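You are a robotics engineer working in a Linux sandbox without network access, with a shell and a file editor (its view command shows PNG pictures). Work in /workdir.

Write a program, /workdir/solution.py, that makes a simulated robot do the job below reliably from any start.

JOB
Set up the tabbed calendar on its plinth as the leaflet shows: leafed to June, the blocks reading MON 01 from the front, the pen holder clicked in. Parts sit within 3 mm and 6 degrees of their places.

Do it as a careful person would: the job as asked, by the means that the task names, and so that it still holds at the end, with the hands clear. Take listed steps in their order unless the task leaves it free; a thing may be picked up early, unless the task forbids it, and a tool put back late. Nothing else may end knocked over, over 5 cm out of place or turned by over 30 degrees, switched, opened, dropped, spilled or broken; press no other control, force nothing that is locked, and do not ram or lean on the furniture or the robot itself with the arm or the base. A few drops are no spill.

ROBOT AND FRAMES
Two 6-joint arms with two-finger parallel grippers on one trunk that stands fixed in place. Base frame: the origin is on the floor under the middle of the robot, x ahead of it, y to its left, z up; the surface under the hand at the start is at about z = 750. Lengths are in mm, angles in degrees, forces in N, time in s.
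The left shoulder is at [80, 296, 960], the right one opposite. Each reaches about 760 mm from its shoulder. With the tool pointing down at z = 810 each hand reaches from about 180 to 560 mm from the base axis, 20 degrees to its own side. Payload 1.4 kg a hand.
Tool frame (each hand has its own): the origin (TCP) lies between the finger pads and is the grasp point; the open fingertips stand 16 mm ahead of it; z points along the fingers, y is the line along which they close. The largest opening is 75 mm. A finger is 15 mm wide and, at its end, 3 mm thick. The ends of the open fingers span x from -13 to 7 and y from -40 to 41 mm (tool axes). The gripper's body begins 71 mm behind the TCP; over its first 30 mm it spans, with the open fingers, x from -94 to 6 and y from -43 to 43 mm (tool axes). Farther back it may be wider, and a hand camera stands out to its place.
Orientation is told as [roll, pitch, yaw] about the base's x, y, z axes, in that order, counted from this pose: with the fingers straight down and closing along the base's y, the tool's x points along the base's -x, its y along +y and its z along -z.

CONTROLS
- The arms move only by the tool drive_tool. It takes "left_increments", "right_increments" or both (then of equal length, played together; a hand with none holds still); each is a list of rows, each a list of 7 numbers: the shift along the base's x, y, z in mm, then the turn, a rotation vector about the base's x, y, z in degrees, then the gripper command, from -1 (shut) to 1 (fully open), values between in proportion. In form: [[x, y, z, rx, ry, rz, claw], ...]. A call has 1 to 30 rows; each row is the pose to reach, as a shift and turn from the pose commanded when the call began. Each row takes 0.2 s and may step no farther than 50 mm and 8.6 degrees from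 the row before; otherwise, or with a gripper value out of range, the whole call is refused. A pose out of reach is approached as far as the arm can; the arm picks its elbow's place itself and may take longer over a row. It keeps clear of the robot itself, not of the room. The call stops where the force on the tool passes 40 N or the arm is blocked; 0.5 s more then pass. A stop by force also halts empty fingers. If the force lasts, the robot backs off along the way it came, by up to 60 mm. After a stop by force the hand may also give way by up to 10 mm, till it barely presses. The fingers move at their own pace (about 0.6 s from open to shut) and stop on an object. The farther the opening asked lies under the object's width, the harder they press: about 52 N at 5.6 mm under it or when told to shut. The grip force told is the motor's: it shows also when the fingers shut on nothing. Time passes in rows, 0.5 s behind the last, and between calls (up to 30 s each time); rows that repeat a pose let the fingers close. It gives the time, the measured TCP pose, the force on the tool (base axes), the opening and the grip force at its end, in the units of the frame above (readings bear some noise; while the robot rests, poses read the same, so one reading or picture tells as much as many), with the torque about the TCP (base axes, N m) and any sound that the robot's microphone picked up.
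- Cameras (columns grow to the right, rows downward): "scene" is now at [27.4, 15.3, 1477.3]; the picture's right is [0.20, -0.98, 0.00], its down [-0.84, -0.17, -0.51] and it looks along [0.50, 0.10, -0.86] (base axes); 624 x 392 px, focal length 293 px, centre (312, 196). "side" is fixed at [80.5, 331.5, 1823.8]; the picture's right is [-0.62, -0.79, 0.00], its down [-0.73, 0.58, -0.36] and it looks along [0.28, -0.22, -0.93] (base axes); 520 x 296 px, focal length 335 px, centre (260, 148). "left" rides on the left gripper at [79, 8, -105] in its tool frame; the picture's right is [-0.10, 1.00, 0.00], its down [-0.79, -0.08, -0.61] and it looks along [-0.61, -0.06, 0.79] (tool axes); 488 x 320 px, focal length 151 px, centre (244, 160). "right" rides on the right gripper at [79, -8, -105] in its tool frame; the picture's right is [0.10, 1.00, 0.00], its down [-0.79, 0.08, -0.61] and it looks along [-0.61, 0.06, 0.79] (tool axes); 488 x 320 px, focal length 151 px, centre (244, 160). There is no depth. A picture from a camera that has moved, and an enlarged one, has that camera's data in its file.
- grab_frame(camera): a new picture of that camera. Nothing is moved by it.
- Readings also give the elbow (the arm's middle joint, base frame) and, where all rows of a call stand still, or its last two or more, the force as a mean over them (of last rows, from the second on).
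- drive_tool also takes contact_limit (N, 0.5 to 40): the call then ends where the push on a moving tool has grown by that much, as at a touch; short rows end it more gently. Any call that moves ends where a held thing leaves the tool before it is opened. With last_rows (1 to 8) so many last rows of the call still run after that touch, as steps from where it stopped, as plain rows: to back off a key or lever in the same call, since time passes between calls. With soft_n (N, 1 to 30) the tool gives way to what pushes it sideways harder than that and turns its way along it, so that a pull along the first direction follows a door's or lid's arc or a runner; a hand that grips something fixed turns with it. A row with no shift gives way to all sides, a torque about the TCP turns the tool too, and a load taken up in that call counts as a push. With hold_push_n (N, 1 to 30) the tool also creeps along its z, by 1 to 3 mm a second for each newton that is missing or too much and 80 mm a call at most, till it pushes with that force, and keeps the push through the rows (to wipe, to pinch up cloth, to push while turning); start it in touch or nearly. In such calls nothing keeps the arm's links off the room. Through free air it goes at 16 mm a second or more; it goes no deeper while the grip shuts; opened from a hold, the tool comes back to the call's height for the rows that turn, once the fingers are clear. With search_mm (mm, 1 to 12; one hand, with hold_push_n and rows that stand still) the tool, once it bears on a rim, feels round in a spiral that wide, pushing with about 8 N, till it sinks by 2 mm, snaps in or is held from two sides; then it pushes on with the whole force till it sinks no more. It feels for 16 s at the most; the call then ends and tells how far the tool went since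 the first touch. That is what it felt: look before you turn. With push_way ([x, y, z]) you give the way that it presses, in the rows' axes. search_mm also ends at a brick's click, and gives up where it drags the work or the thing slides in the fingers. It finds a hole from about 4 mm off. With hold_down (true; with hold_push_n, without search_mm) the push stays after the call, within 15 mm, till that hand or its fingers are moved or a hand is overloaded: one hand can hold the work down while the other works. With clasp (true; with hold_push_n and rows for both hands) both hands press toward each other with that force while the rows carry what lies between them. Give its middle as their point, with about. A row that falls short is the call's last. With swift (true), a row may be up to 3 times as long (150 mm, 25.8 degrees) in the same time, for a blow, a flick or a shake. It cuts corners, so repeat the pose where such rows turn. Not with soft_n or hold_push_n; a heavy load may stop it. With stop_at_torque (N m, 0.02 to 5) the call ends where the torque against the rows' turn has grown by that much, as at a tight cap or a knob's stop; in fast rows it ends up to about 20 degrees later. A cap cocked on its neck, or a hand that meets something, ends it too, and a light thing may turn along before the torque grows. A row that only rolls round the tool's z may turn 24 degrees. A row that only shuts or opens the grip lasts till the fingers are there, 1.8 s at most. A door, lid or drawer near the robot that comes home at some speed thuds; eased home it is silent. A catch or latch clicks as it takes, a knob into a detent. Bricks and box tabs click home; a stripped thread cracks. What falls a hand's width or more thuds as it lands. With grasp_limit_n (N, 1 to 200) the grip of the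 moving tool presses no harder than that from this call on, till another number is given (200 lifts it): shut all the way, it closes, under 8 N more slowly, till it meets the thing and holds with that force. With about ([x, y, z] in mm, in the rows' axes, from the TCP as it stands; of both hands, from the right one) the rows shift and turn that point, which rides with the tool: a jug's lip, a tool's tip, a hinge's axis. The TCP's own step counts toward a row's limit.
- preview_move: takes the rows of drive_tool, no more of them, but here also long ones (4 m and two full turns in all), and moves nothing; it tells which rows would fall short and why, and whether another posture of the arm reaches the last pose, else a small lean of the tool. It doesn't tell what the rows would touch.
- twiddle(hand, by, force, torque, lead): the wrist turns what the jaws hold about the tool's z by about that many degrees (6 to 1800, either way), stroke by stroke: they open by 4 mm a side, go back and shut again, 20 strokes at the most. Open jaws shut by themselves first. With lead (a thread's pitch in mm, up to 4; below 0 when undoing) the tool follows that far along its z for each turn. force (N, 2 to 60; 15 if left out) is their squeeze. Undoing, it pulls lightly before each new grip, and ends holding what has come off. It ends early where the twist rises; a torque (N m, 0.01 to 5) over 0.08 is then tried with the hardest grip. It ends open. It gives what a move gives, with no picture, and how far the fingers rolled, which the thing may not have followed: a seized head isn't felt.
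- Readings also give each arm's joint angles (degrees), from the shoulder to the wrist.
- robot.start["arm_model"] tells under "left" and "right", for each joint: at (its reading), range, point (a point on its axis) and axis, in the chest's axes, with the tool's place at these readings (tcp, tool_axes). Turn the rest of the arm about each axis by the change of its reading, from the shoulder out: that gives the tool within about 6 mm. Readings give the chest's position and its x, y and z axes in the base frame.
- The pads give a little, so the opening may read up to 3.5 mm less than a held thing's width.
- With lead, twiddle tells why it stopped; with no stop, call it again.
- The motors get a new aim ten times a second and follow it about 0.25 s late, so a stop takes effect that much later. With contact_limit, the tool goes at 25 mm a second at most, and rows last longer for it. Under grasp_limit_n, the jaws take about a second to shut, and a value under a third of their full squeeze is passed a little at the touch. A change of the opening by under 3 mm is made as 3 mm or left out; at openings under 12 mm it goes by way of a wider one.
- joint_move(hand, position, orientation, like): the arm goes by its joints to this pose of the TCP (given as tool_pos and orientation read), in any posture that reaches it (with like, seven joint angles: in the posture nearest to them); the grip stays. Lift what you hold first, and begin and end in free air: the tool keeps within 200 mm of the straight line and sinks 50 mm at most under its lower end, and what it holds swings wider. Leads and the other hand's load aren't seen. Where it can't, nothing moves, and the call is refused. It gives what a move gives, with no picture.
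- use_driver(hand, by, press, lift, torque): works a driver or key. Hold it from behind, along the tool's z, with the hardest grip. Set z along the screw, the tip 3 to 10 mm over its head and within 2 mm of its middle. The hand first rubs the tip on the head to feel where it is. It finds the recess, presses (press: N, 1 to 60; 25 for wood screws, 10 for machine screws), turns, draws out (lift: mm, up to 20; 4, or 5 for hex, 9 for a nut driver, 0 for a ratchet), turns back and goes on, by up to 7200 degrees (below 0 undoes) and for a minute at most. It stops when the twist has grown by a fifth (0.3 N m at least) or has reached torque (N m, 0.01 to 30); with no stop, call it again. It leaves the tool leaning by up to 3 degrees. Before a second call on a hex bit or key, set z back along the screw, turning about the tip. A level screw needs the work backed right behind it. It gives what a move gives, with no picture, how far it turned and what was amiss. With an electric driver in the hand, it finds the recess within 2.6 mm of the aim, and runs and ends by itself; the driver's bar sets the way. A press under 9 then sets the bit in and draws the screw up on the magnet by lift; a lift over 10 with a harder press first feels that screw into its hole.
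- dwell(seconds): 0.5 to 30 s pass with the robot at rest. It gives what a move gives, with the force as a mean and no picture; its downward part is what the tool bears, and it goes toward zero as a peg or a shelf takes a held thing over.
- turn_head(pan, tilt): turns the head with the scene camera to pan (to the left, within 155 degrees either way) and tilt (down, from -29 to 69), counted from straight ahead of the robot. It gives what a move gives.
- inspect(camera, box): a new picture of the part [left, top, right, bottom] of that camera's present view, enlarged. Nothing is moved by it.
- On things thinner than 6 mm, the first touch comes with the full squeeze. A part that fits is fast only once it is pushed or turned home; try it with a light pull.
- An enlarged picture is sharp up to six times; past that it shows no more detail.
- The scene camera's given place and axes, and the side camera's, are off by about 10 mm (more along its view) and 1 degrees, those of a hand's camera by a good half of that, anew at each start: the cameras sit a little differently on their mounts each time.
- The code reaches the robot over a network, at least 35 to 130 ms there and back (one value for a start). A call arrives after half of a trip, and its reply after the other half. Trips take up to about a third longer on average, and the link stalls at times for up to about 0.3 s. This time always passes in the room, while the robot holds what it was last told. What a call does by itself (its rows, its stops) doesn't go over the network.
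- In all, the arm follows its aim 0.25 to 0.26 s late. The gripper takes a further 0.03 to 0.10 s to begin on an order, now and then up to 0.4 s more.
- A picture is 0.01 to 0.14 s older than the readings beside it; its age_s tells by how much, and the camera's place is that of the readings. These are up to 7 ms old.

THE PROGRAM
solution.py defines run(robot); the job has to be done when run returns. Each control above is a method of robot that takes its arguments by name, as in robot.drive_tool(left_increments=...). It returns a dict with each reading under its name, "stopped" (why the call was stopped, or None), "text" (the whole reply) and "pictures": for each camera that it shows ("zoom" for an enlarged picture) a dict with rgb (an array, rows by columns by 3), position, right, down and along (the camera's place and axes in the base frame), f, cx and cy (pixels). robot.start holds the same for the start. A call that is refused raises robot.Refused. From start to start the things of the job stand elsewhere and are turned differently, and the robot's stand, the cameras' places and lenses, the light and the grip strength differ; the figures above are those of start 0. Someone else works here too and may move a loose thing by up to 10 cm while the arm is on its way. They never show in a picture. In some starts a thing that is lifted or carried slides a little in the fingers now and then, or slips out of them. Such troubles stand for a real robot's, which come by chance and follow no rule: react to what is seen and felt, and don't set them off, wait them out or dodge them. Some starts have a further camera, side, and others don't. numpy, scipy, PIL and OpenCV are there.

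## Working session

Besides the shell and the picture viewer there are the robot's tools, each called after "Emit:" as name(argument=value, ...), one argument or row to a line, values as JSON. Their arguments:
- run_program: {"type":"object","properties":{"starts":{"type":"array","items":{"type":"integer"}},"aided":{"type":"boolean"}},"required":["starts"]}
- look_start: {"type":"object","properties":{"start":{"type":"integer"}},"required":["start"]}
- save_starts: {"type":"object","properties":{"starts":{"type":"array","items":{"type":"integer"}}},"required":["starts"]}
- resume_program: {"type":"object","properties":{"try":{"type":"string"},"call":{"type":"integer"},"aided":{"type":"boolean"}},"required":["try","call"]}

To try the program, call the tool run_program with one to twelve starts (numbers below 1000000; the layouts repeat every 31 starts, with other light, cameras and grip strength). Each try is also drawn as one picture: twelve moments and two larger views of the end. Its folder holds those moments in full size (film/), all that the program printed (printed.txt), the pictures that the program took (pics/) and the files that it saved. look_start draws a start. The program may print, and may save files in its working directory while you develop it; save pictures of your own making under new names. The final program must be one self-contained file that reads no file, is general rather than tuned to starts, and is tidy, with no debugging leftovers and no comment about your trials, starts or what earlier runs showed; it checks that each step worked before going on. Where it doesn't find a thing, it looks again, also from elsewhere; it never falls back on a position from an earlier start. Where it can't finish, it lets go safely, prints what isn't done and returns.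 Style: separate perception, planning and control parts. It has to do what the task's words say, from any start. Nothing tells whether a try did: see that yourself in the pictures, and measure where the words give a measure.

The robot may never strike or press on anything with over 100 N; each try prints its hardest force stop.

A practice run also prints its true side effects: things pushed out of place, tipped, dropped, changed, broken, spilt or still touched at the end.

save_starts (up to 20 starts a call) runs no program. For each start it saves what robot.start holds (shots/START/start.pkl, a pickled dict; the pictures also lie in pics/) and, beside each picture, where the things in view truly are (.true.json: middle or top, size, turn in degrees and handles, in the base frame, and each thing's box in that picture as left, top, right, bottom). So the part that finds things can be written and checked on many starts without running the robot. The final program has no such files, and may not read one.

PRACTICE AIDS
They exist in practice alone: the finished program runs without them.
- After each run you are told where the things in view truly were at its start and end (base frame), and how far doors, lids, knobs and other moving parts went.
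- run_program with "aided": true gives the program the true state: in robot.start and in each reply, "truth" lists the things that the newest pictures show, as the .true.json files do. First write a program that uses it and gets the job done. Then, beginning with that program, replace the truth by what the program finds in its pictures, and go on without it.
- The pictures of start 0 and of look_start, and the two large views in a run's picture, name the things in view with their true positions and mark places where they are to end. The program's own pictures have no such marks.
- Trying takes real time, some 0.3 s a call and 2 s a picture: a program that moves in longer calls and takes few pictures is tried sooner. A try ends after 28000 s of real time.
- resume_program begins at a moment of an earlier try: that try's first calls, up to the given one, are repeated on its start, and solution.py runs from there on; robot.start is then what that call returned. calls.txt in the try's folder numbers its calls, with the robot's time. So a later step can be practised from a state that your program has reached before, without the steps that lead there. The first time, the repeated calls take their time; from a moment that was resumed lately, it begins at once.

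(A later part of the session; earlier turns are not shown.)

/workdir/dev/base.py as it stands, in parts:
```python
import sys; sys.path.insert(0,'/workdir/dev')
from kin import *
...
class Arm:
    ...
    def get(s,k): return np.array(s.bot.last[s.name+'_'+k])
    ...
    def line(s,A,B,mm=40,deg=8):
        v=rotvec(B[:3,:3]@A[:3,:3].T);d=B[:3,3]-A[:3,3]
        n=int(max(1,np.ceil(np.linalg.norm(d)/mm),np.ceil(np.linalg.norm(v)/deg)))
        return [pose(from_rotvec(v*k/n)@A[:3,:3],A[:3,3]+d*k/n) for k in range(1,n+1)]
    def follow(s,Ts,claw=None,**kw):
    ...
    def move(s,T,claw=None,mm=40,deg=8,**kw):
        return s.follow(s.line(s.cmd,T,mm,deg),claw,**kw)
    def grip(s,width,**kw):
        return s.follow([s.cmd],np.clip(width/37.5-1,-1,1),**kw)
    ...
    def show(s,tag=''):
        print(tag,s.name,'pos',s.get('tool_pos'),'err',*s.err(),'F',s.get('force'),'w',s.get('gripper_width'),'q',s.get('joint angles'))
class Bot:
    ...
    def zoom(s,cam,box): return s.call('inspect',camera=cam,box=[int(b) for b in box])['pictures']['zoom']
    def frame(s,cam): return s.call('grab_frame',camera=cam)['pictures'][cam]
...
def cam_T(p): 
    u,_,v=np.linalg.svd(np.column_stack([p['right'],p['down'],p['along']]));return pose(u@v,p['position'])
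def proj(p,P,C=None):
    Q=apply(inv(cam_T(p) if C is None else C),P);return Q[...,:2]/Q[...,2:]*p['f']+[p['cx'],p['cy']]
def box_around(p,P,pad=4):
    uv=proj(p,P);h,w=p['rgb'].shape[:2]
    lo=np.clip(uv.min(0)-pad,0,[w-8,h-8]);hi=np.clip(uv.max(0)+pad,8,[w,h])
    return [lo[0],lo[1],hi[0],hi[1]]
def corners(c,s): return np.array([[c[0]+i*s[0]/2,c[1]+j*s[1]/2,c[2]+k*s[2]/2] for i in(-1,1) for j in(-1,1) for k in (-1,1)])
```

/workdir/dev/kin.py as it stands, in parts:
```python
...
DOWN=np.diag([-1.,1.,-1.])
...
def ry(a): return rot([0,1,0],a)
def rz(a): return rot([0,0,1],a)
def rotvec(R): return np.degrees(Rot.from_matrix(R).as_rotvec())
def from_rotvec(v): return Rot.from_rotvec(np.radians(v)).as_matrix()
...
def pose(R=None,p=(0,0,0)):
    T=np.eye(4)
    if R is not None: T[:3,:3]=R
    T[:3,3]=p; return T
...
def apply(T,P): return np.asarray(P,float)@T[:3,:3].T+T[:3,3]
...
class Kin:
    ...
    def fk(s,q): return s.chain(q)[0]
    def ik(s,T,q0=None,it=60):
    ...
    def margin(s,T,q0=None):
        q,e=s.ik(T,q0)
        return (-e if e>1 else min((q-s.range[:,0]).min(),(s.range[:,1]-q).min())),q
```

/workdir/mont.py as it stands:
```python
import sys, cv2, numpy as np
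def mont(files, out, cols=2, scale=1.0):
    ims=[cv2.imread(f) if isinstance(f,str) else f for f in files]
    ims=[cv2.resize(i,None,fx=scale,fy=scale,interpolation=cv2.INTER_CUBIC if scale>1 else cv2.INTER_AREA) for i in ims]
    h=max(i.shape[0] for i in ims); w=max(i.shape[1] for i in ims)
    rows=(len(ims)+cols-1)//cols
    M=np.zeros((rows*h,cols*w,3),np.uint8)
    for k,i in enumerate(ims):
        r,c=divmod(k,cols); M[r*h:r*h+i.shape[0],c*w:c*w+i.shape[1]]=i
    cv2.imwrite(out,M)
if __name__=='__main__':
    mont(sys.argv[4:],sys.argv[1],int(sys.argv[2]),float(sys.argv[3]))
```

View /tmp/a.png

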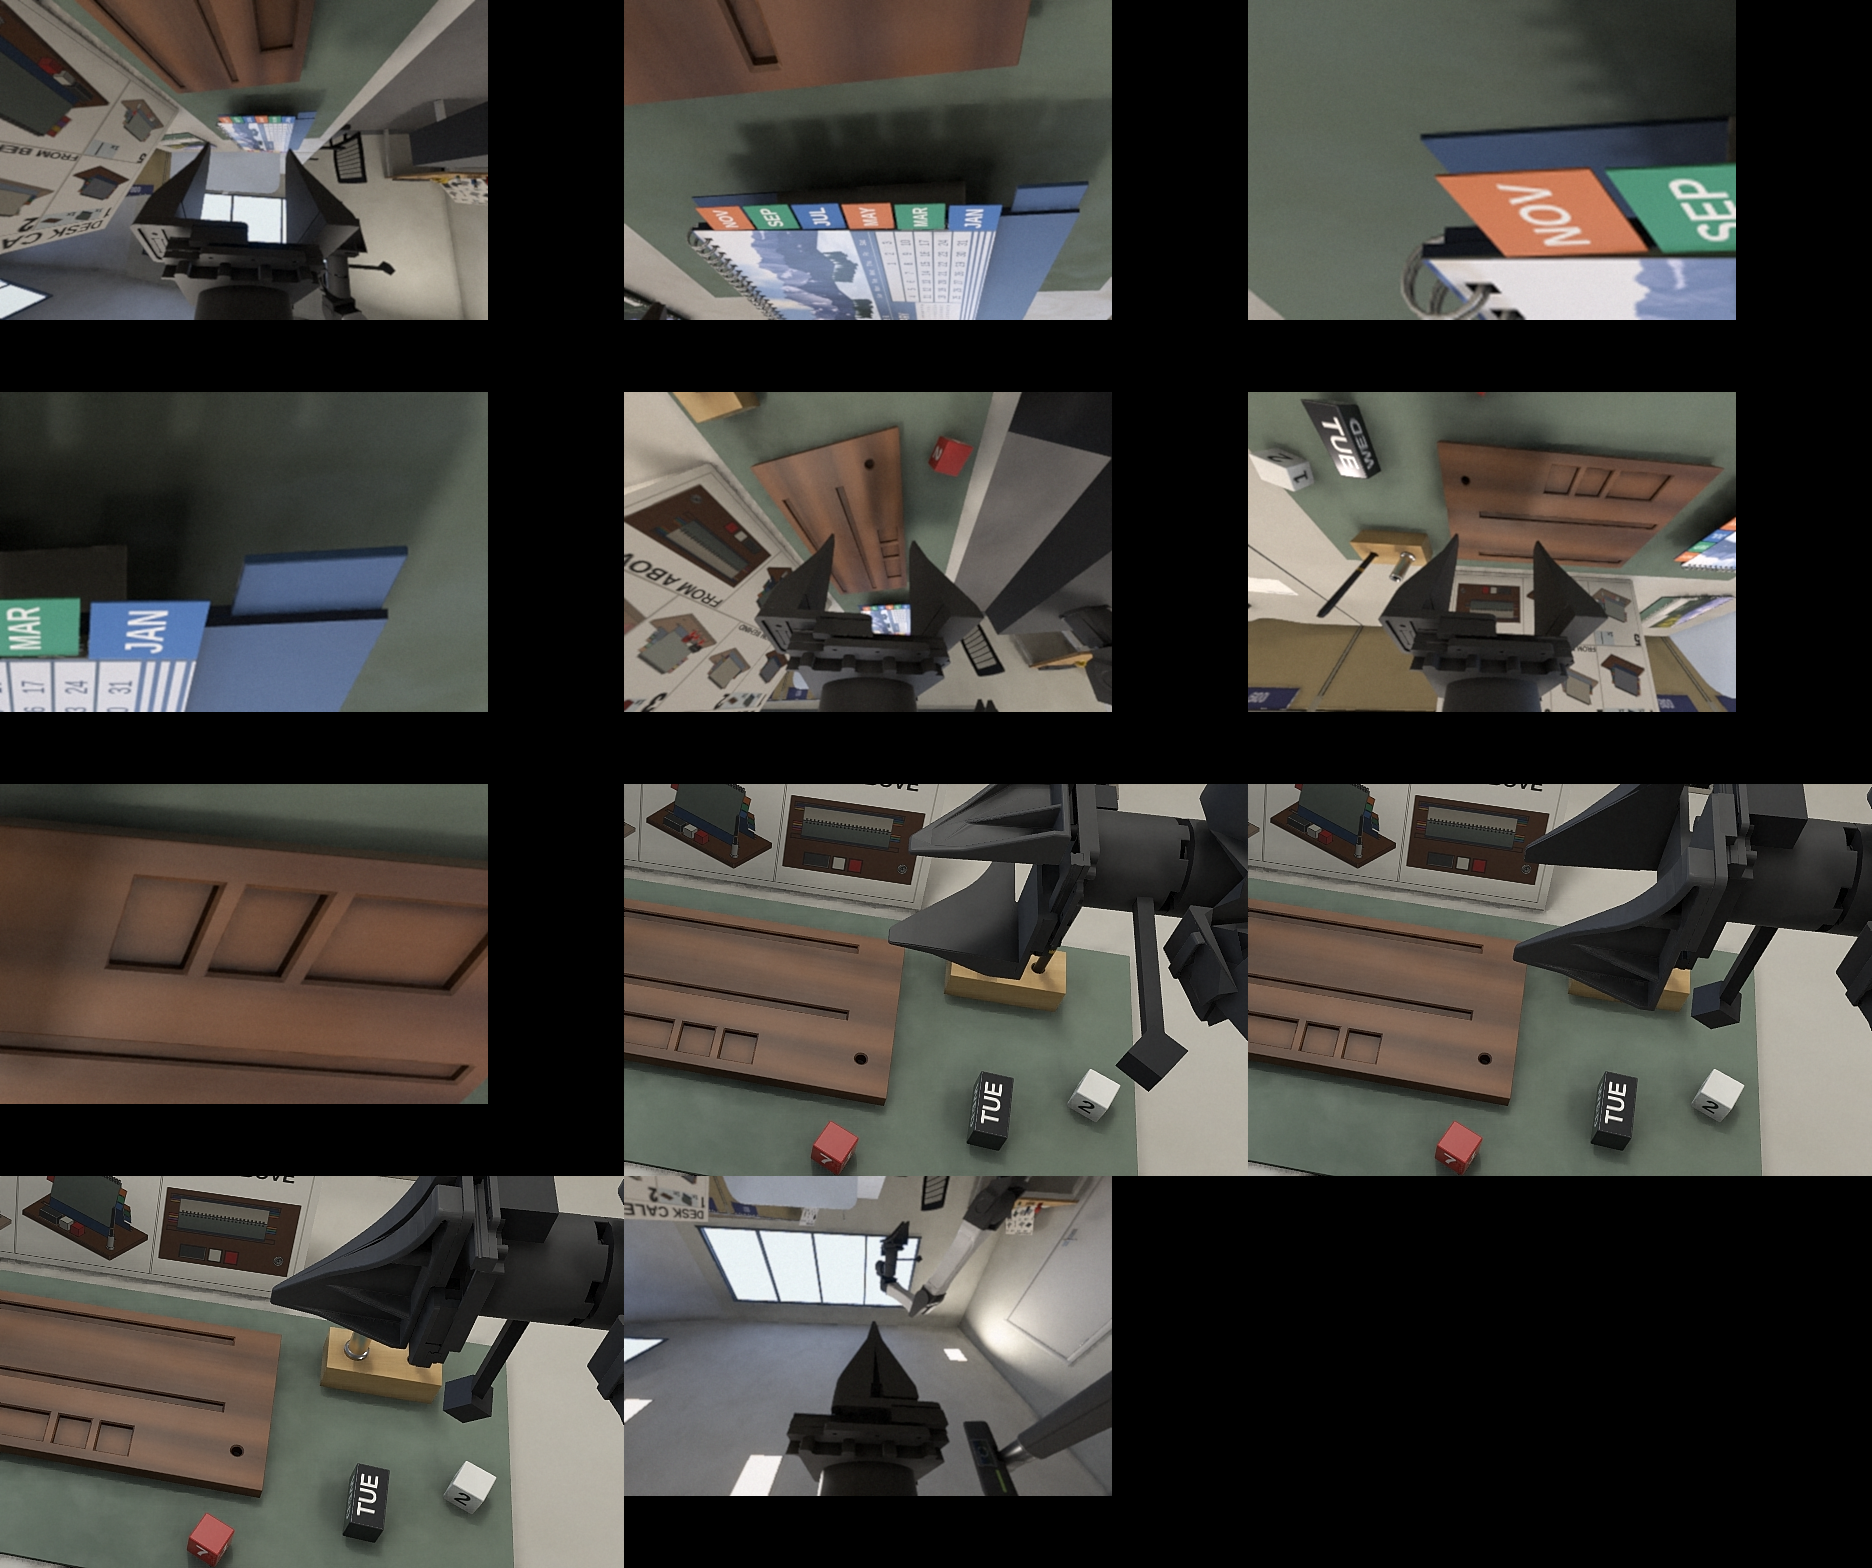

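```bash
cd /workdir; cat > dev/util.py <<'E'
import sys,json,glob,cv2; sys.path.insert(0,'/workdir/dev'); sys.path.insert(0,'/workdir')
from base import *
from mont import mont
from scipy.optimize import least_squares
def load(f):
    p=json.load(open(f.replace('.png','.json')));p['rgb']=cv2.imread(f)[:,:,::-1].copy();return p
def pic(run,n): return load(glob.glob(f'/workdir/runs/{run:03d}_*/pics/{n:03d}_*.png')[0])
def rectify(p,C,T,xr,yr,res=4,grid=10):
    xs=np.arange(xr[0],xr[1],1/res);ys=np.arange(yr[1],yr[0],-1/res)
    X,Y=np.meshgrid(xs,ys);uv=proj(p,apply(T,np.dstack([X,Y,0*X])),C).astype(np.float32)-0.5
    im=cv2.remap(p['rgb'][:,:,::-1],uv[...,0],uv[...,1],cv2.INTER_CUBIC)
    if grid:
        for x in range(int(np.ceil(xr[0]/grid))*grid,int(xr[1]),grid):
            u=int((x-xr[0])*res);cv2.line(im,(u,0),(u,8),(0,255,255));cv2.putText(im,str(x),(u-10,20),0,0.35,(0,255,255))
        for y in range(int(np.ceil(yr[0]/grid))*grid,int(yr[1]),grid):
            v=int((yr[1]-y)*res);cv2.line(im,(0,v),(8,v),(0,255,255));cv2.putText(im,str(y),(10,v+4),0,0.35,(0,255,255))
    return im
def perturb(T,x): return T@pose(from_rotvec(x[:3]),x[3:6])
E
cat > /tmp/t.py <<'E'
from util import *
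p=pic(4,3);C=cam_T(p)
Tp=pose(rz(-90),[469,116,773])
print(proj(p,apply(Tp,corners([0,0,0],[325,180,0])[::2])))
cv2.imwrite('/tmp/a.png',cv2.resize(p['rgb'][:,:,::-1],None,fx=2,fy=2,interpolation=cv2.INTER_CUBIC))
E
PYTHONPATH=dev python3 /tmp/t.py
```

```text
Traceback (most recent call last):
  File "/tmp/t.py", line 1, in <module>
    from util import *
  File "/workdir/dev/util.py", line 1, in <module>
    import sys,json,glob,cv2; sys.path.insert(0,'/workdir/dev'); sys.path.insert(0,'/workdir')
    ^^^^^^^^^^^^^^^^^^^^^^^^
ModuleNotFoundError: No module named 'cv2'
```

View /tmp/a.png

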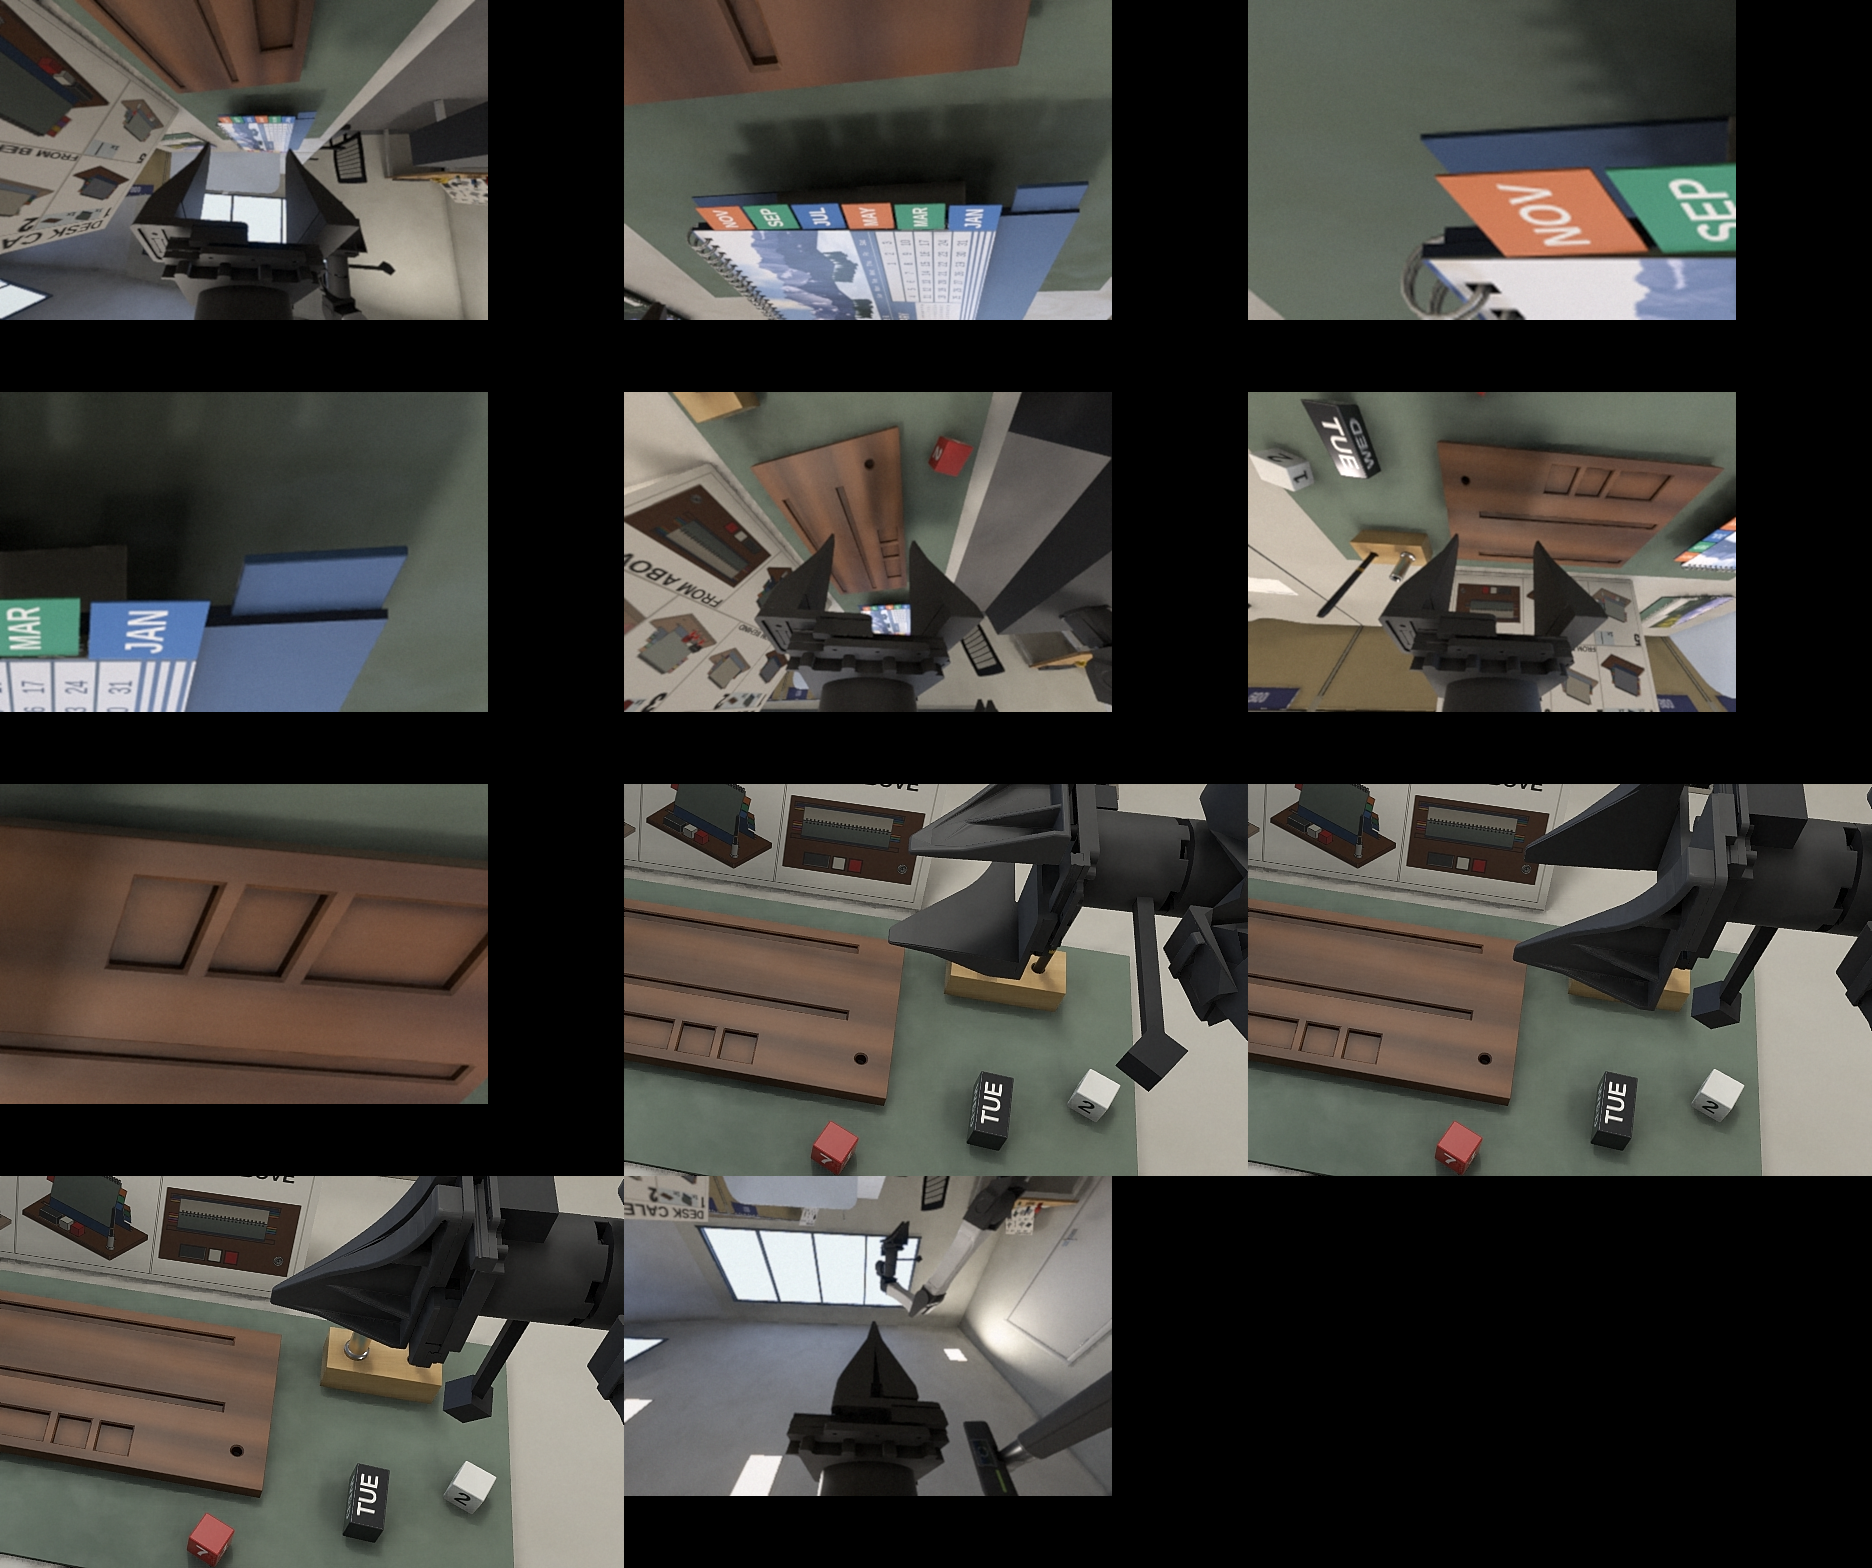

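```bash
cd /workdir; echo $PYTHONPATH; cat > py <<'E'
#!/bin/bash
rm -f /tmp/a.png
PYTHONPATH=$PYTHONPATH:/workdir/dev:/workdir exec python3 "$@"
E
chmod +x py; ./py /tmp/t.py
```

```text
[[ 21.  265.3]
 [108.6  30.4]
 [571.9 367.3]
 [605.8 112.7]]
```

View /tmp/a.png

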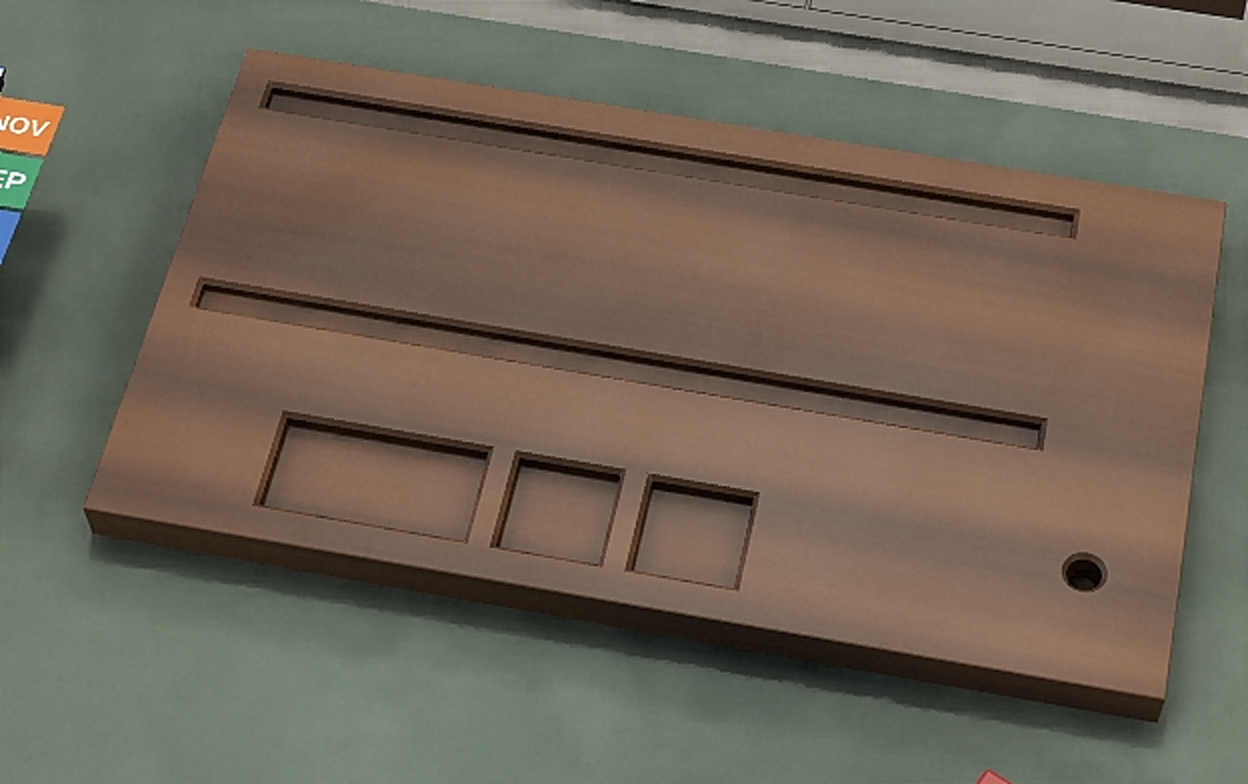

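```bash
cd /workdir; cat >> dev/util.py <<'E'
def backproj(p,C,T,uv,z=0):
    A=inv(T)@C;uv=np.asarray(uv,float)
    d=np.c_[(uv-[p['cx'],p['cy']])/p['f'],np.ones(len(uv))]@A[:3,:3].T
    return A[:3,3]+d*((z-A[2,3])/d[:,2])[:,None]
E
cat > /tmp/t.py <<'E'
from util import *
p=pic(4,3);C0=cam_T(p)
Tp=pose(rz(-90),[469,116,773])
P=apply(Tp,[[-162.5,-90,0],[-162.5,90,0],[162.5,-90,0],[162.5,90,0],[-162.5,-90,-18],[162.5,-90,-18]])
uv=np.array([(84,509),(247,49),(1165,700),(1226,203),(90,533),(1159,722)])/2
r=least_squares(lambda x:np.r_[(proj(p,P,perturb(C0,x))-uv).ravel()*2,x[:3],x[3:]/10],np.zeros(6));print(r.x,r.fun)
C=perturb(C0,r.x);np.save('/tmp/C4.npy',C)
print(backproj(p,C,Tp,np.array([(267,82),(260,107),(1080,210),(1077,239),(199,278),(191,305),(1048,419),(1043,450),(283,411),(253,505),(494,447),(469,543),(514,451),(491,547),(627,469),(604,567),(647,474),(626,571),(761,492),(740,590),(1084,572),(1061,572),(1107,572)])/2)[:,:2].reshape(-1))
q=pic(4,4)
Tc=pose(rz(-90),[438,453,797])
cv2.imwrite('/tmp/a.png',rectify(q,C,Tc,(-130,130),(-110,100),5))
E
./py /tmp/t.py
```

```text
[  0.4   0.2   0.4 -11.4  14.1 -15. ] [-2.2 -2.6  0.1 -0.8  1.4 -2.4 -0.1 -0.5  2.8  3.3 -2.   3.   0.4  0.2  0.4 -1.1  1.4 -1.5]
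[-152.1   77.4 -151.5   66.9  117.    77.9  117.5   66.3 -151.8   -2.8 -151.3  -13.2  117.1   -2.6  117.   -14.  -112.5  -45.5 -112.4  -79.5  -46.3  -45.5  -45.9  -79.5  -40.1  -45.7  -39.2  -79.6
   -5.2  -45.2   -4.9  -79.7    1.1  -45.8    1.7  -79.7   35.9  -45.2   35.9  -79.4  134.3  -53.6  127.6  -54.9  141.   -52.3]
```

View /tmp/a.png

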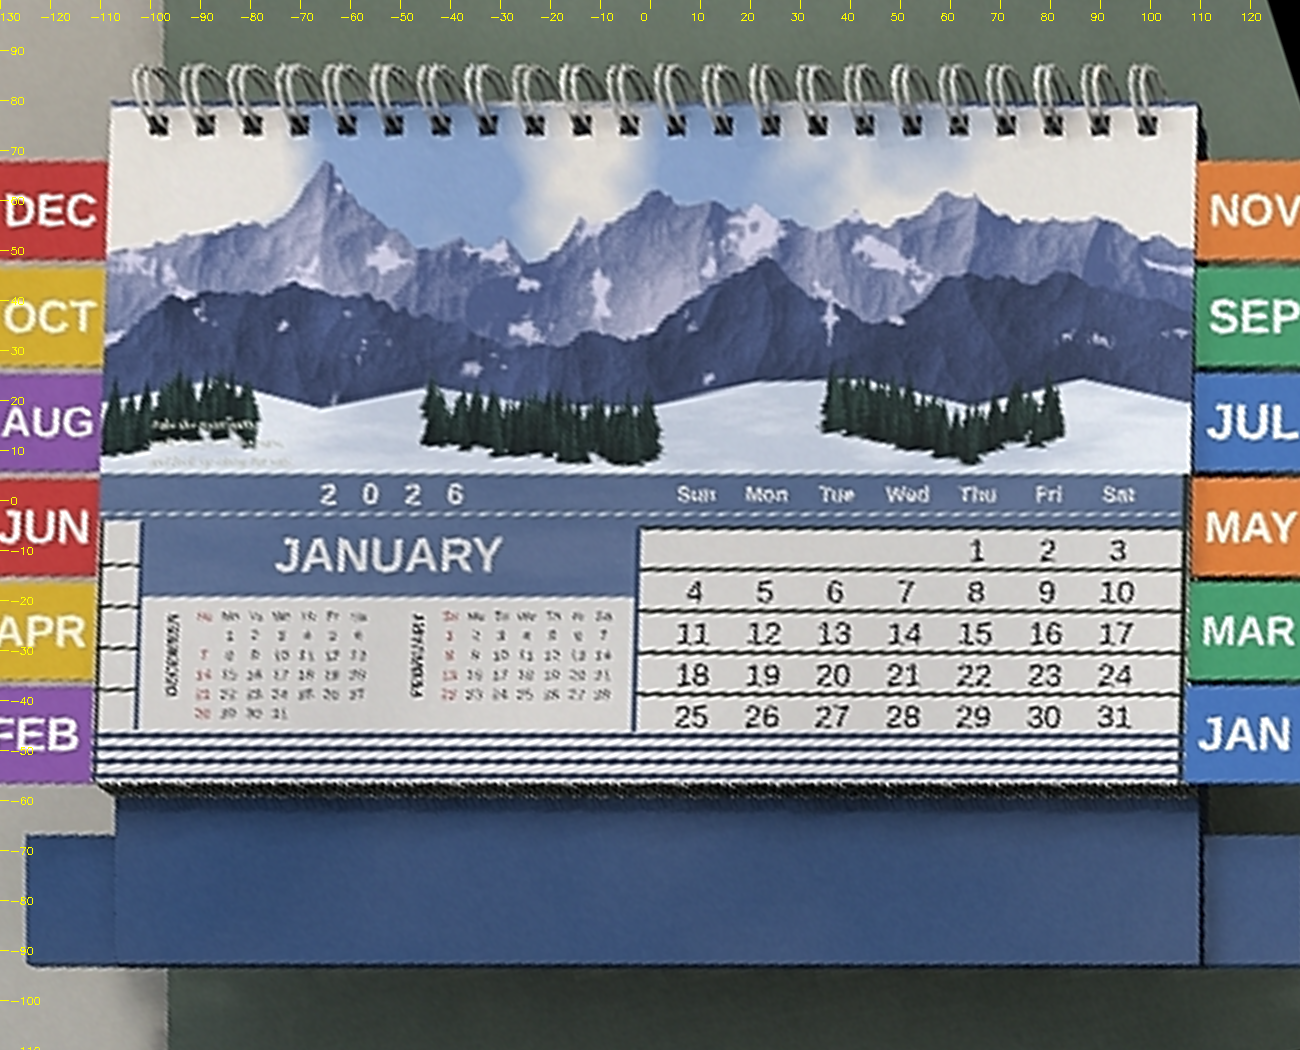

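```bash
cd /workdir; cat > /tmp/t.py <<'E'
from util import *
import pickle
s=pickle.load(open('/workdir/shots/0/start.pkl','rb'))
K={n:Kin(s['arm_model'][n]) for n in ('left','right')}
rng=np.random.default_rng(0)
def best(n,T):
    k=K[n];m=k.margin(T)
    for i in range(4):
        if m[0]>0:break
        m2=k.margin(T,rng.uniform(k.range[:,0],k.range[:,1])*0.6+0.4*k.at)
        if m2[0]>m[0]:m=m2
    return m[0]
cals=[(377,339),(383,250),(383,400),(482,454),(483,250),(438,453)]
print('yaw of tool dir, tilt -> min margin over roll options')
for n,dy,yaws in (('left',120,(-90,-60,-45,-30,0)),('right',-120,(90,60,45)),('left',-120,(90,60,45,20,0))):
  for dx in (60,-78):
    for yaw in yaws:
      row=[]
      for tilt in (15,30,45):
        for roll in (90,-90):
            Rm=rz(yaw)@ry(tilt-90)@rz(roll)@DOWN
            row.append(min(best(n,pose(Rm,[c[0]+dx,c[1]+dy,800])) for c in cals))
      print(n,dy,dx,yaw,np.round(row).astype(int))
E
./py /tmp/t.py
```

```text
yaw of tool dir, tilt -> min margin over roll options
left 120 60 -90 [-208 -369 -147 -372 -113 -386]
left 120 60 -60 [-112 -293  -78 -316  -68 -200]
left 120 60 -45 [ -32 -295  -29 -237  -38 -215]
left 120 60 -30 [  15  -94   30 -129   34 -135]
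left 120 60 0 [ -66 -148   23    7   31    1]
left 120 -78 -90 [-267 -457 -184 -190 -124 -320]
left 120 -78 -60 [-153 -150  -88 -169  -22 -339]
left 120 -78 -45 [-112 -435   11 -244   23 -196]
left 120 -78 -30 [  13 -307   25 -267   26 -225]
left 120 -78 0 [-187 -249   -6 -202    5  -57]
right -120 60 90 [ -48  -97  -61 -105  -94 -146]
right -120 60 60 [-33 -48 -49 -61 -83 -80]
right -120 60 45 [-49 -34 -60 -49 -95 -84]
right -120 -78 90 [ 10 -15   0 -28 -22 -60]
right -120 -78 60 [  6   6  25  26 -19 -15]
right -120 -78 45 [ 14   5  -4  16 -38  -9]
left -120 60 90 [-189 -178 -140 -135 -222  -77]
left -120 60 60 [-313  -77 -181  -21 -211  -16]
left -120 60 45 [-189   13 -205   28 -187   41]
left -120 60 20 [-138   -4  -35   29  -54   37]
left -120 60 0 [-159 -115   13   17    9   27]
left -120 -78 90 [-208 -236  -90 -149 -140  -45]
left -120 -78 60 [-143  -47 -396   16 -187   30]
left -120 -78 45 [-418   13 -187   25 -206   28]
left -120 -78 20 [-520 -184 -200    4 -139    9]
left -120 -78 0 [-245 -347 -217  -89  -59  -21]
```

```bash
cd /workdir; cat >> dev/base.py <<'E'
import pickle
_s=pickle.load(open('/workdir/shots/0/start.pkl','rb'))
KIN={n:Kin(_s['arm_model'][n]) for n in ('left','right')}
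def _q(s): return s.get('joint angles')[Kin.J]
def _goto(s,T,claw=None,q0=None,**kw):
    k=KIN[s.name];qa,_=k.ik(s.cmd,_q(s));qb,e=k.ik(T,qa if q0 is None else q0)
    if e>1: qb,e=k.ik(T)
    if e>1: raise RuntimeError(f'unreachable {e} {qb}')
    n=1
    while True:
        Ts=[k.fk(qa+(qb-qa)*i/n) for i in range(n+1)]
        if all(np.linalg.norm(a[:3,3]-b[:3,3])<45 and np.linalg.norm(rotvec(a[:3,:3].T@b[:3,:3]))<8 for a,b in zip(Ts,Ts[1:])):break
        n+=1
    return s.follow(Ts[1:],claw,**kw)
Arm.goto=_goto
def tr(b,*names):
    for t in b.last.get('truth',[]):
        if any(n in t['name'] for n in names): print('   T',t['name'],t['centre'],t.get('yaw',''),t.get('tilt',''),t.get('now',''),t.get('axis',''),t.get('pivot',''))
def shift(T,d): return pose(T[:3,:3],T[:3,3]+d)
def along(T,d): return T@pose(None,d)
def turn_about(T,R,c): return pose(R@T[:3,:3],np.array(c)+R@(T[:3,3]-c))
E
cat > solution.py <<'E'
import sys,os; sys.path.insert(0,'/workdir/dev')
from base import *
def run(robot):
    b=Bot(robot);L,R=b.L,b.R
    print(robot.preview_move(left_increments=[[0,0,0,0,0,0,1]])['text'])
    print(robot.preview_move(left_increments=[[400,0,0,0,0,0,1]])['text'])
    p=b.frame('scene')
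    Rm=rz(-30)@ry(20-90)@rz(90)@DOWN
    tip=np.array([346+15,453+119,791])
    G=along(pose(Rm,tip),[3,0,-16])
    L.goto(shift(along(G,[0,0,-40]),[0,0,100]),claw=-0.2)
    L.move(along(G,[0,0,-40]))
    L.show()
    b.frame('left')
    b.zoom('scene',box_around(p,corners(tip,[150,200,0])))
    L.move(G,mm=10)
    L.show()
    b.frame('left')
    b.zoom('scene',box_around(p,corners(tip,[150,200,0])))
    L.move(shift(G,[0,0,15]),mm=5)
    L.grip(0);L.show()
    b.frame('scene');tr(b,'tabbed cal','board','january')
    L.move(shift(G,[0,0,150]),mm=15);L.show()
    b.frame('scene');tr(b,'tabbed cal','board','january')
    b.frame('left')
E
```

```text
(no output)
```

Emit:
run_program(
  starts=[0],
  aided=true,
)

```text
start 0: the program ran to its end; ended at 12 s after 16 calls; force stops 0; side effects: set calendar stand is still touched; picture: runs/005_start0/film.png
truly, at the start (base frame, mm): calendar plinth middle [469.0, 116.0, 764.0], turned -90.0 degrees; date cube middle [420.0, -233.0, 770.0], turned 65.0 degrees; tabbed calendar middle [438.0, 453.0, 794.0], turned -90.0 degrees; weekday block middle [387.0, -141.0, 770.0], turned -3.0 degrees; date cube middle [323.0, -6.0, 770.0], turned -24.0 degrees; desk pen middle [540.0, -177.0, 827.0], turned -90.0 degrees; pen holder middle [541.0, -119.0, 807.0], turned -90.0 degrees; pen middle [440.0, -510.0, 755.0], turned -10.0 degrees; pen middle [400.0, -555.0, 755.0], turned 5.0 degrees; desk pad middle [441.0, 153.0, 752.0], turned -90.0 degrees; back board middle [426.0, 453.0, 792.0], turned to -0.0 degrees (shut 0.0, open 28.0); highlighter middle [420.0, -605.0, 759.0], turned -4.0 degrees; tabbed january leaf middle [447.0, 451.0, 798.0], turned to -0.0 degrees (shut 0.0, open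 329.0); tabbed march leaf middle [447.0, 451.0, 798.0], turned to -0.0 degrees (shut 0.0, open 329.0); tabbed may leaf middle [447.0, 451.0, 797.0], turned to -0.0 degrees (shut 0.0, open 329.0); tabbed july leaf middle [448.0, 451.0, 797.0], turned to -0.0 degrees (shut 0.0, open 329.0)
truly, at the end (base frame, mm): calendar plinth middle [469.0, 116.0, 764.0], turned -90.0 degrees; date cube middle [420.0, -233.0, 770.0], turned 65.0 degrees; tabbed calendar middle [428.0, 457.0, 871.0], turned -94.0 degrees; weekday block middle [387.0, -141.0, 770.0], turned -3.0 degrees; date cube middle [323.0, -6.0, 770.0], turned -24.0 degrees; desk pen middle [540.0, -177.0, 827.0], turned -90.0 degrees; pen holder middle [541.0, -119.0, 807.0], turned -90.0 degrees; back board middle [416.0, 457.0, 872.0], turned to -0.0 degrees (shut 0.0, open 28.0); tabbed february leaf middle [437.0, 458.0, 873.0], turned to -0.0 degrees (shut 0.0, open 329.0); tabbed april leaf middle [438.0, 458.0, 872.0], turned to -0.0 degrees (shut 0.0, open 329.0); tabbed june leaf middle [438.0, 458.0, 871.0], turned to -0.0 degrees (shut 0.0, open 329.0); tabbed august leaf middle [438.0, 458.0, 871.0], turned to -0.0 degrees (shut 0.0, open 329.0); tabbed october leaf middle [438.0, 458.0, 870.0], turned to -0.0 degrees (shut 0.0, open 329.0); tabbed december leaf middle [438.0, 458.0, 870.0], turned to -0.0 degrees (shut 0.0, open 329.0); tabbed january leaf middle [437.0, 454.0, 872.0], turned to -0.0 degrees (shut 0.0, open 329.0); tabbed march leaf middle [437.0, 454.0, 871.0], turned to -0.0 degrees (shut 0.0, open 329.0)
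truly, parts that move: back board turns from 0 (shut) to 28 (open) degrees: -0 at the start, -0 to -0 on the way, -0 at the end; tabbed january leaf turns from 0 (shut) to 329 (open) degrees: -0 at the start, -0 to -0 on the way, -0 at the end; tabbed march leaf turns from 0 (shut) to 329 (open) degrees: -0 at the start, -0 to -0 on the way, -0 at the end; tabbed may leaf turns from 0 (shut) to 329 (open) degrees: -0 at the start, -0 to -0 on the way, -0 at the end; tabbed july leaf turns from 0 (shut) to 329 (open) degrees: -0 at the start, -0 to -0 on the way, -0 at the end; tabbed february leaf turns from 0 (shut) to 329 (open) degrees: -0 at the start, -0 to -0 on the way, -0 at the end; tabbed april leaf turns from 0 (shut) to 329 (open) degrees: -0 at the start, -0 to -0 on the way, -0 at the end; tabbed june leaf turns from 0 (shut) to 329 (open) degrees: -0 at the start, -0 to -0 on the way, -0 at the end
every row is in reach
left hand would fall short: row 1 (row 1: joint 4 at its end (1 is at the shoulder); short by 298.0 mm and 0.0 degrees; no clear posture reaches the last pose from here)
 left pos [311.2 594.4 812.1] err [-2.7 -1.3  1.9] [-0.2  0.7 -0.4] F [-0.3 -3.7  1.3] w 30.4 q [-71.3  64.7   0.   72.1  71.9  23.6 -30.4]
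 left pos [344.2 576.9 790.8] err [-2.3 -0.  -5.7] [-0.4  0.7 -0. ] F [-0.6  3.9 -1.7] w 30.4 q [-66.4  63.4   0.   79.5  54.6  21.4 -18. ]
 left pos [348.4 574.8 815.6] err [ 1.9 -2.1  4.1] [-3.9 -1.2  1.5] F [ 0.6  4.6 -0.4] w 2.3 q [-66.4  61.3   0.   80.2  57.   18.  -16.5]
   T tabbed calendar [443.0, 448.0, 802.0] -91.0 7   
   T back board [432.0, 449.0, 801.0]   -0.0 [-0.01, -1.0, -0.05] [516.0, 448.0, 791.0]
   T tabbed january leaf [452.0, 446.0, 805.0]   -0.0 [0.01, 1.0, 0.05] [525.0, 448.0, 795.0]
 left pos [345.2 578.9 927.7] err [ -1.3   2.  -18.8] [ 2.1  1.3 -1. ] F [ 0.1 -0.9 -3.4] w 1.4 q [-66.1  46.7   0.   75.1  73.9  23.1 -18.3]
   T tabbed calendar [428.0, 457.0, 871.0] -94.0 22   
   T back board [416.0, 457.0, 872.0]   -0.0 [-0.07, -0.97, -0.24] [497.0, 457.0, 847.0]
   T tabbed january leaf [437.0, 454.0, 872.0]   -0.0 [0.07, 0.97, 0.24] [506.0, 456.0, 848.0]
```

```bash
cd /workdir; cat > show <<'E'
#!/bin/bash
# show RUN cols scale [pic numbers...]
r=$(ls -d /workdir/runs/$(printf %03d $1)_*); c=$2; s=$3; shift 3; rm -f /tmp/a.png
if [ $# -eq 0 ]; then f=$(ls $r/pics/*.png | grep -v /000_); else f=""; for n in "$@"; do f="$f $(ls $r/pics/$(printf %03d $n)_*.png)"; done; fi
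echo $f | sed "s#$r/pics/##g"; python3 /workdir/mont.py /tmp/a.png $c $s $f
E
chmod +x show; ./show 5 3 0.8
```

```text
003_scene.png 006_left.png 007_zoom.png 010_left.png 011_zoom.png 014_scene.png 016_scene.png 017_left.png
```

View /tmp/a.png

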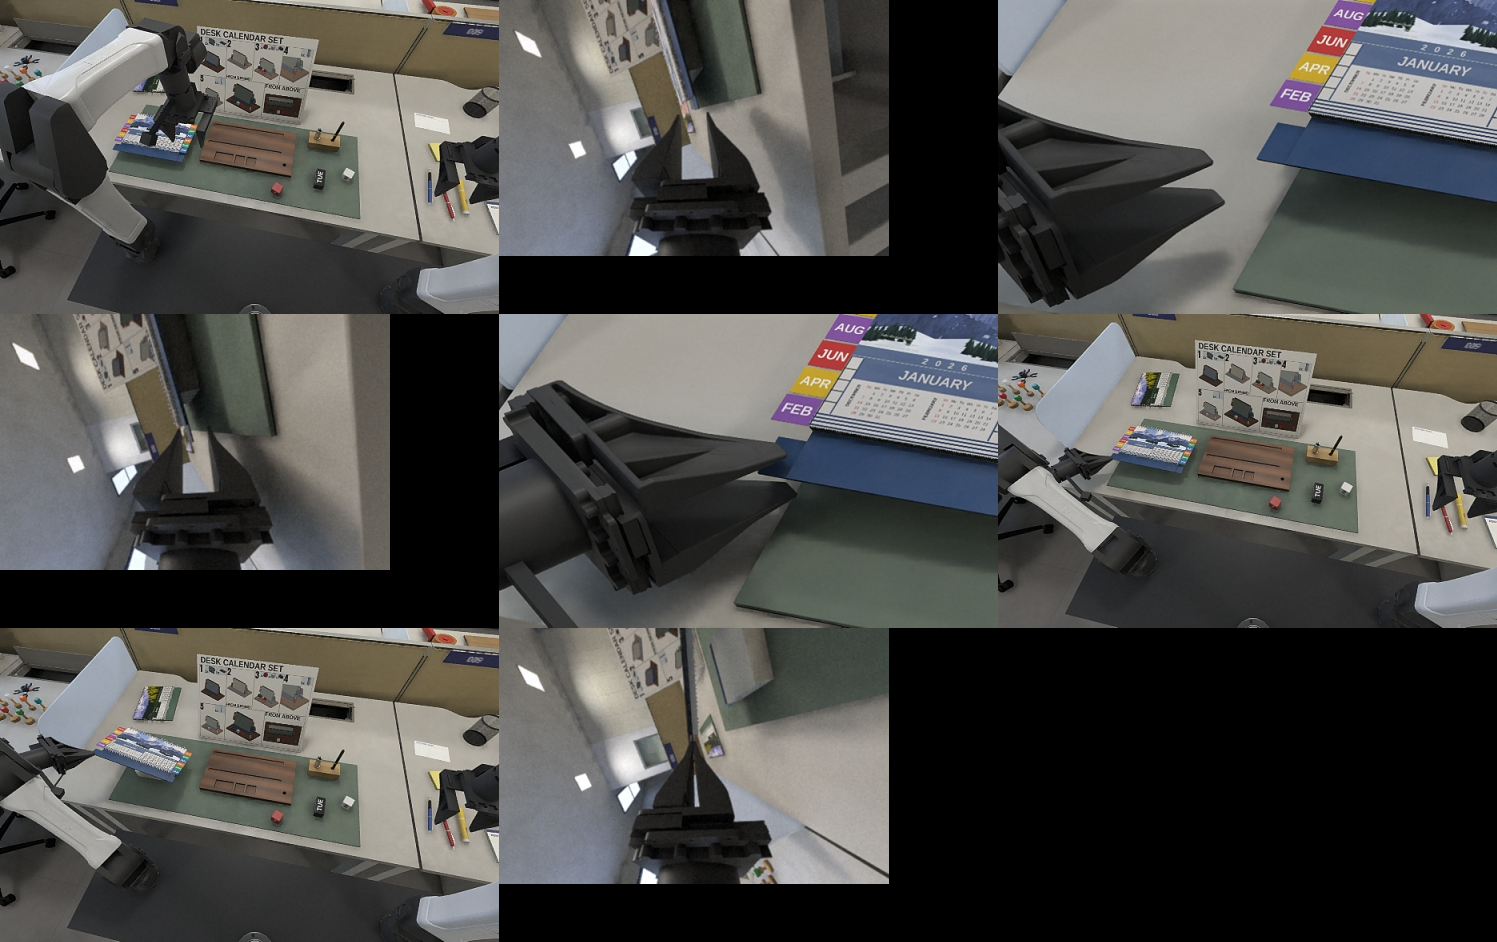

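```bash
cd /workdir; cat > solution.py <<'E'
import sys,os; sys.path.insert(0,'/workdir/dev')
from base import *
def run(robot):
    b=Bot(robot);L,R=b.L,b.R
    print(list(robot.start.keys()))
    L.claw=-1
    p=b.frame('scene')
    L.move(shift(L.cmd,[0,0,100]))
    L.goto(pose(rz(-40)@ry(-90)@rz(90)@DOWN,[400,260,1150]));L.show()
    G=L.cmd.copy()
    for a in (0,45,80,90,100,110,120,100,90,80,60):
        L.move(G@pose(rz(a)),deg=4);L.show(a)
        b.frame('scene');tr(b,'tabbed cal','board','january')
    L.goto(pose(rz(-70)@ry(-90)@rz(90)@DOWN@rz(80),[400,150,1150]));L.show()
    p=b.frame('scene')
    b.zoom('scene',box_around(p,corners([420,40,1080],[100,250,250])))
E
```

```text
(no output)
```

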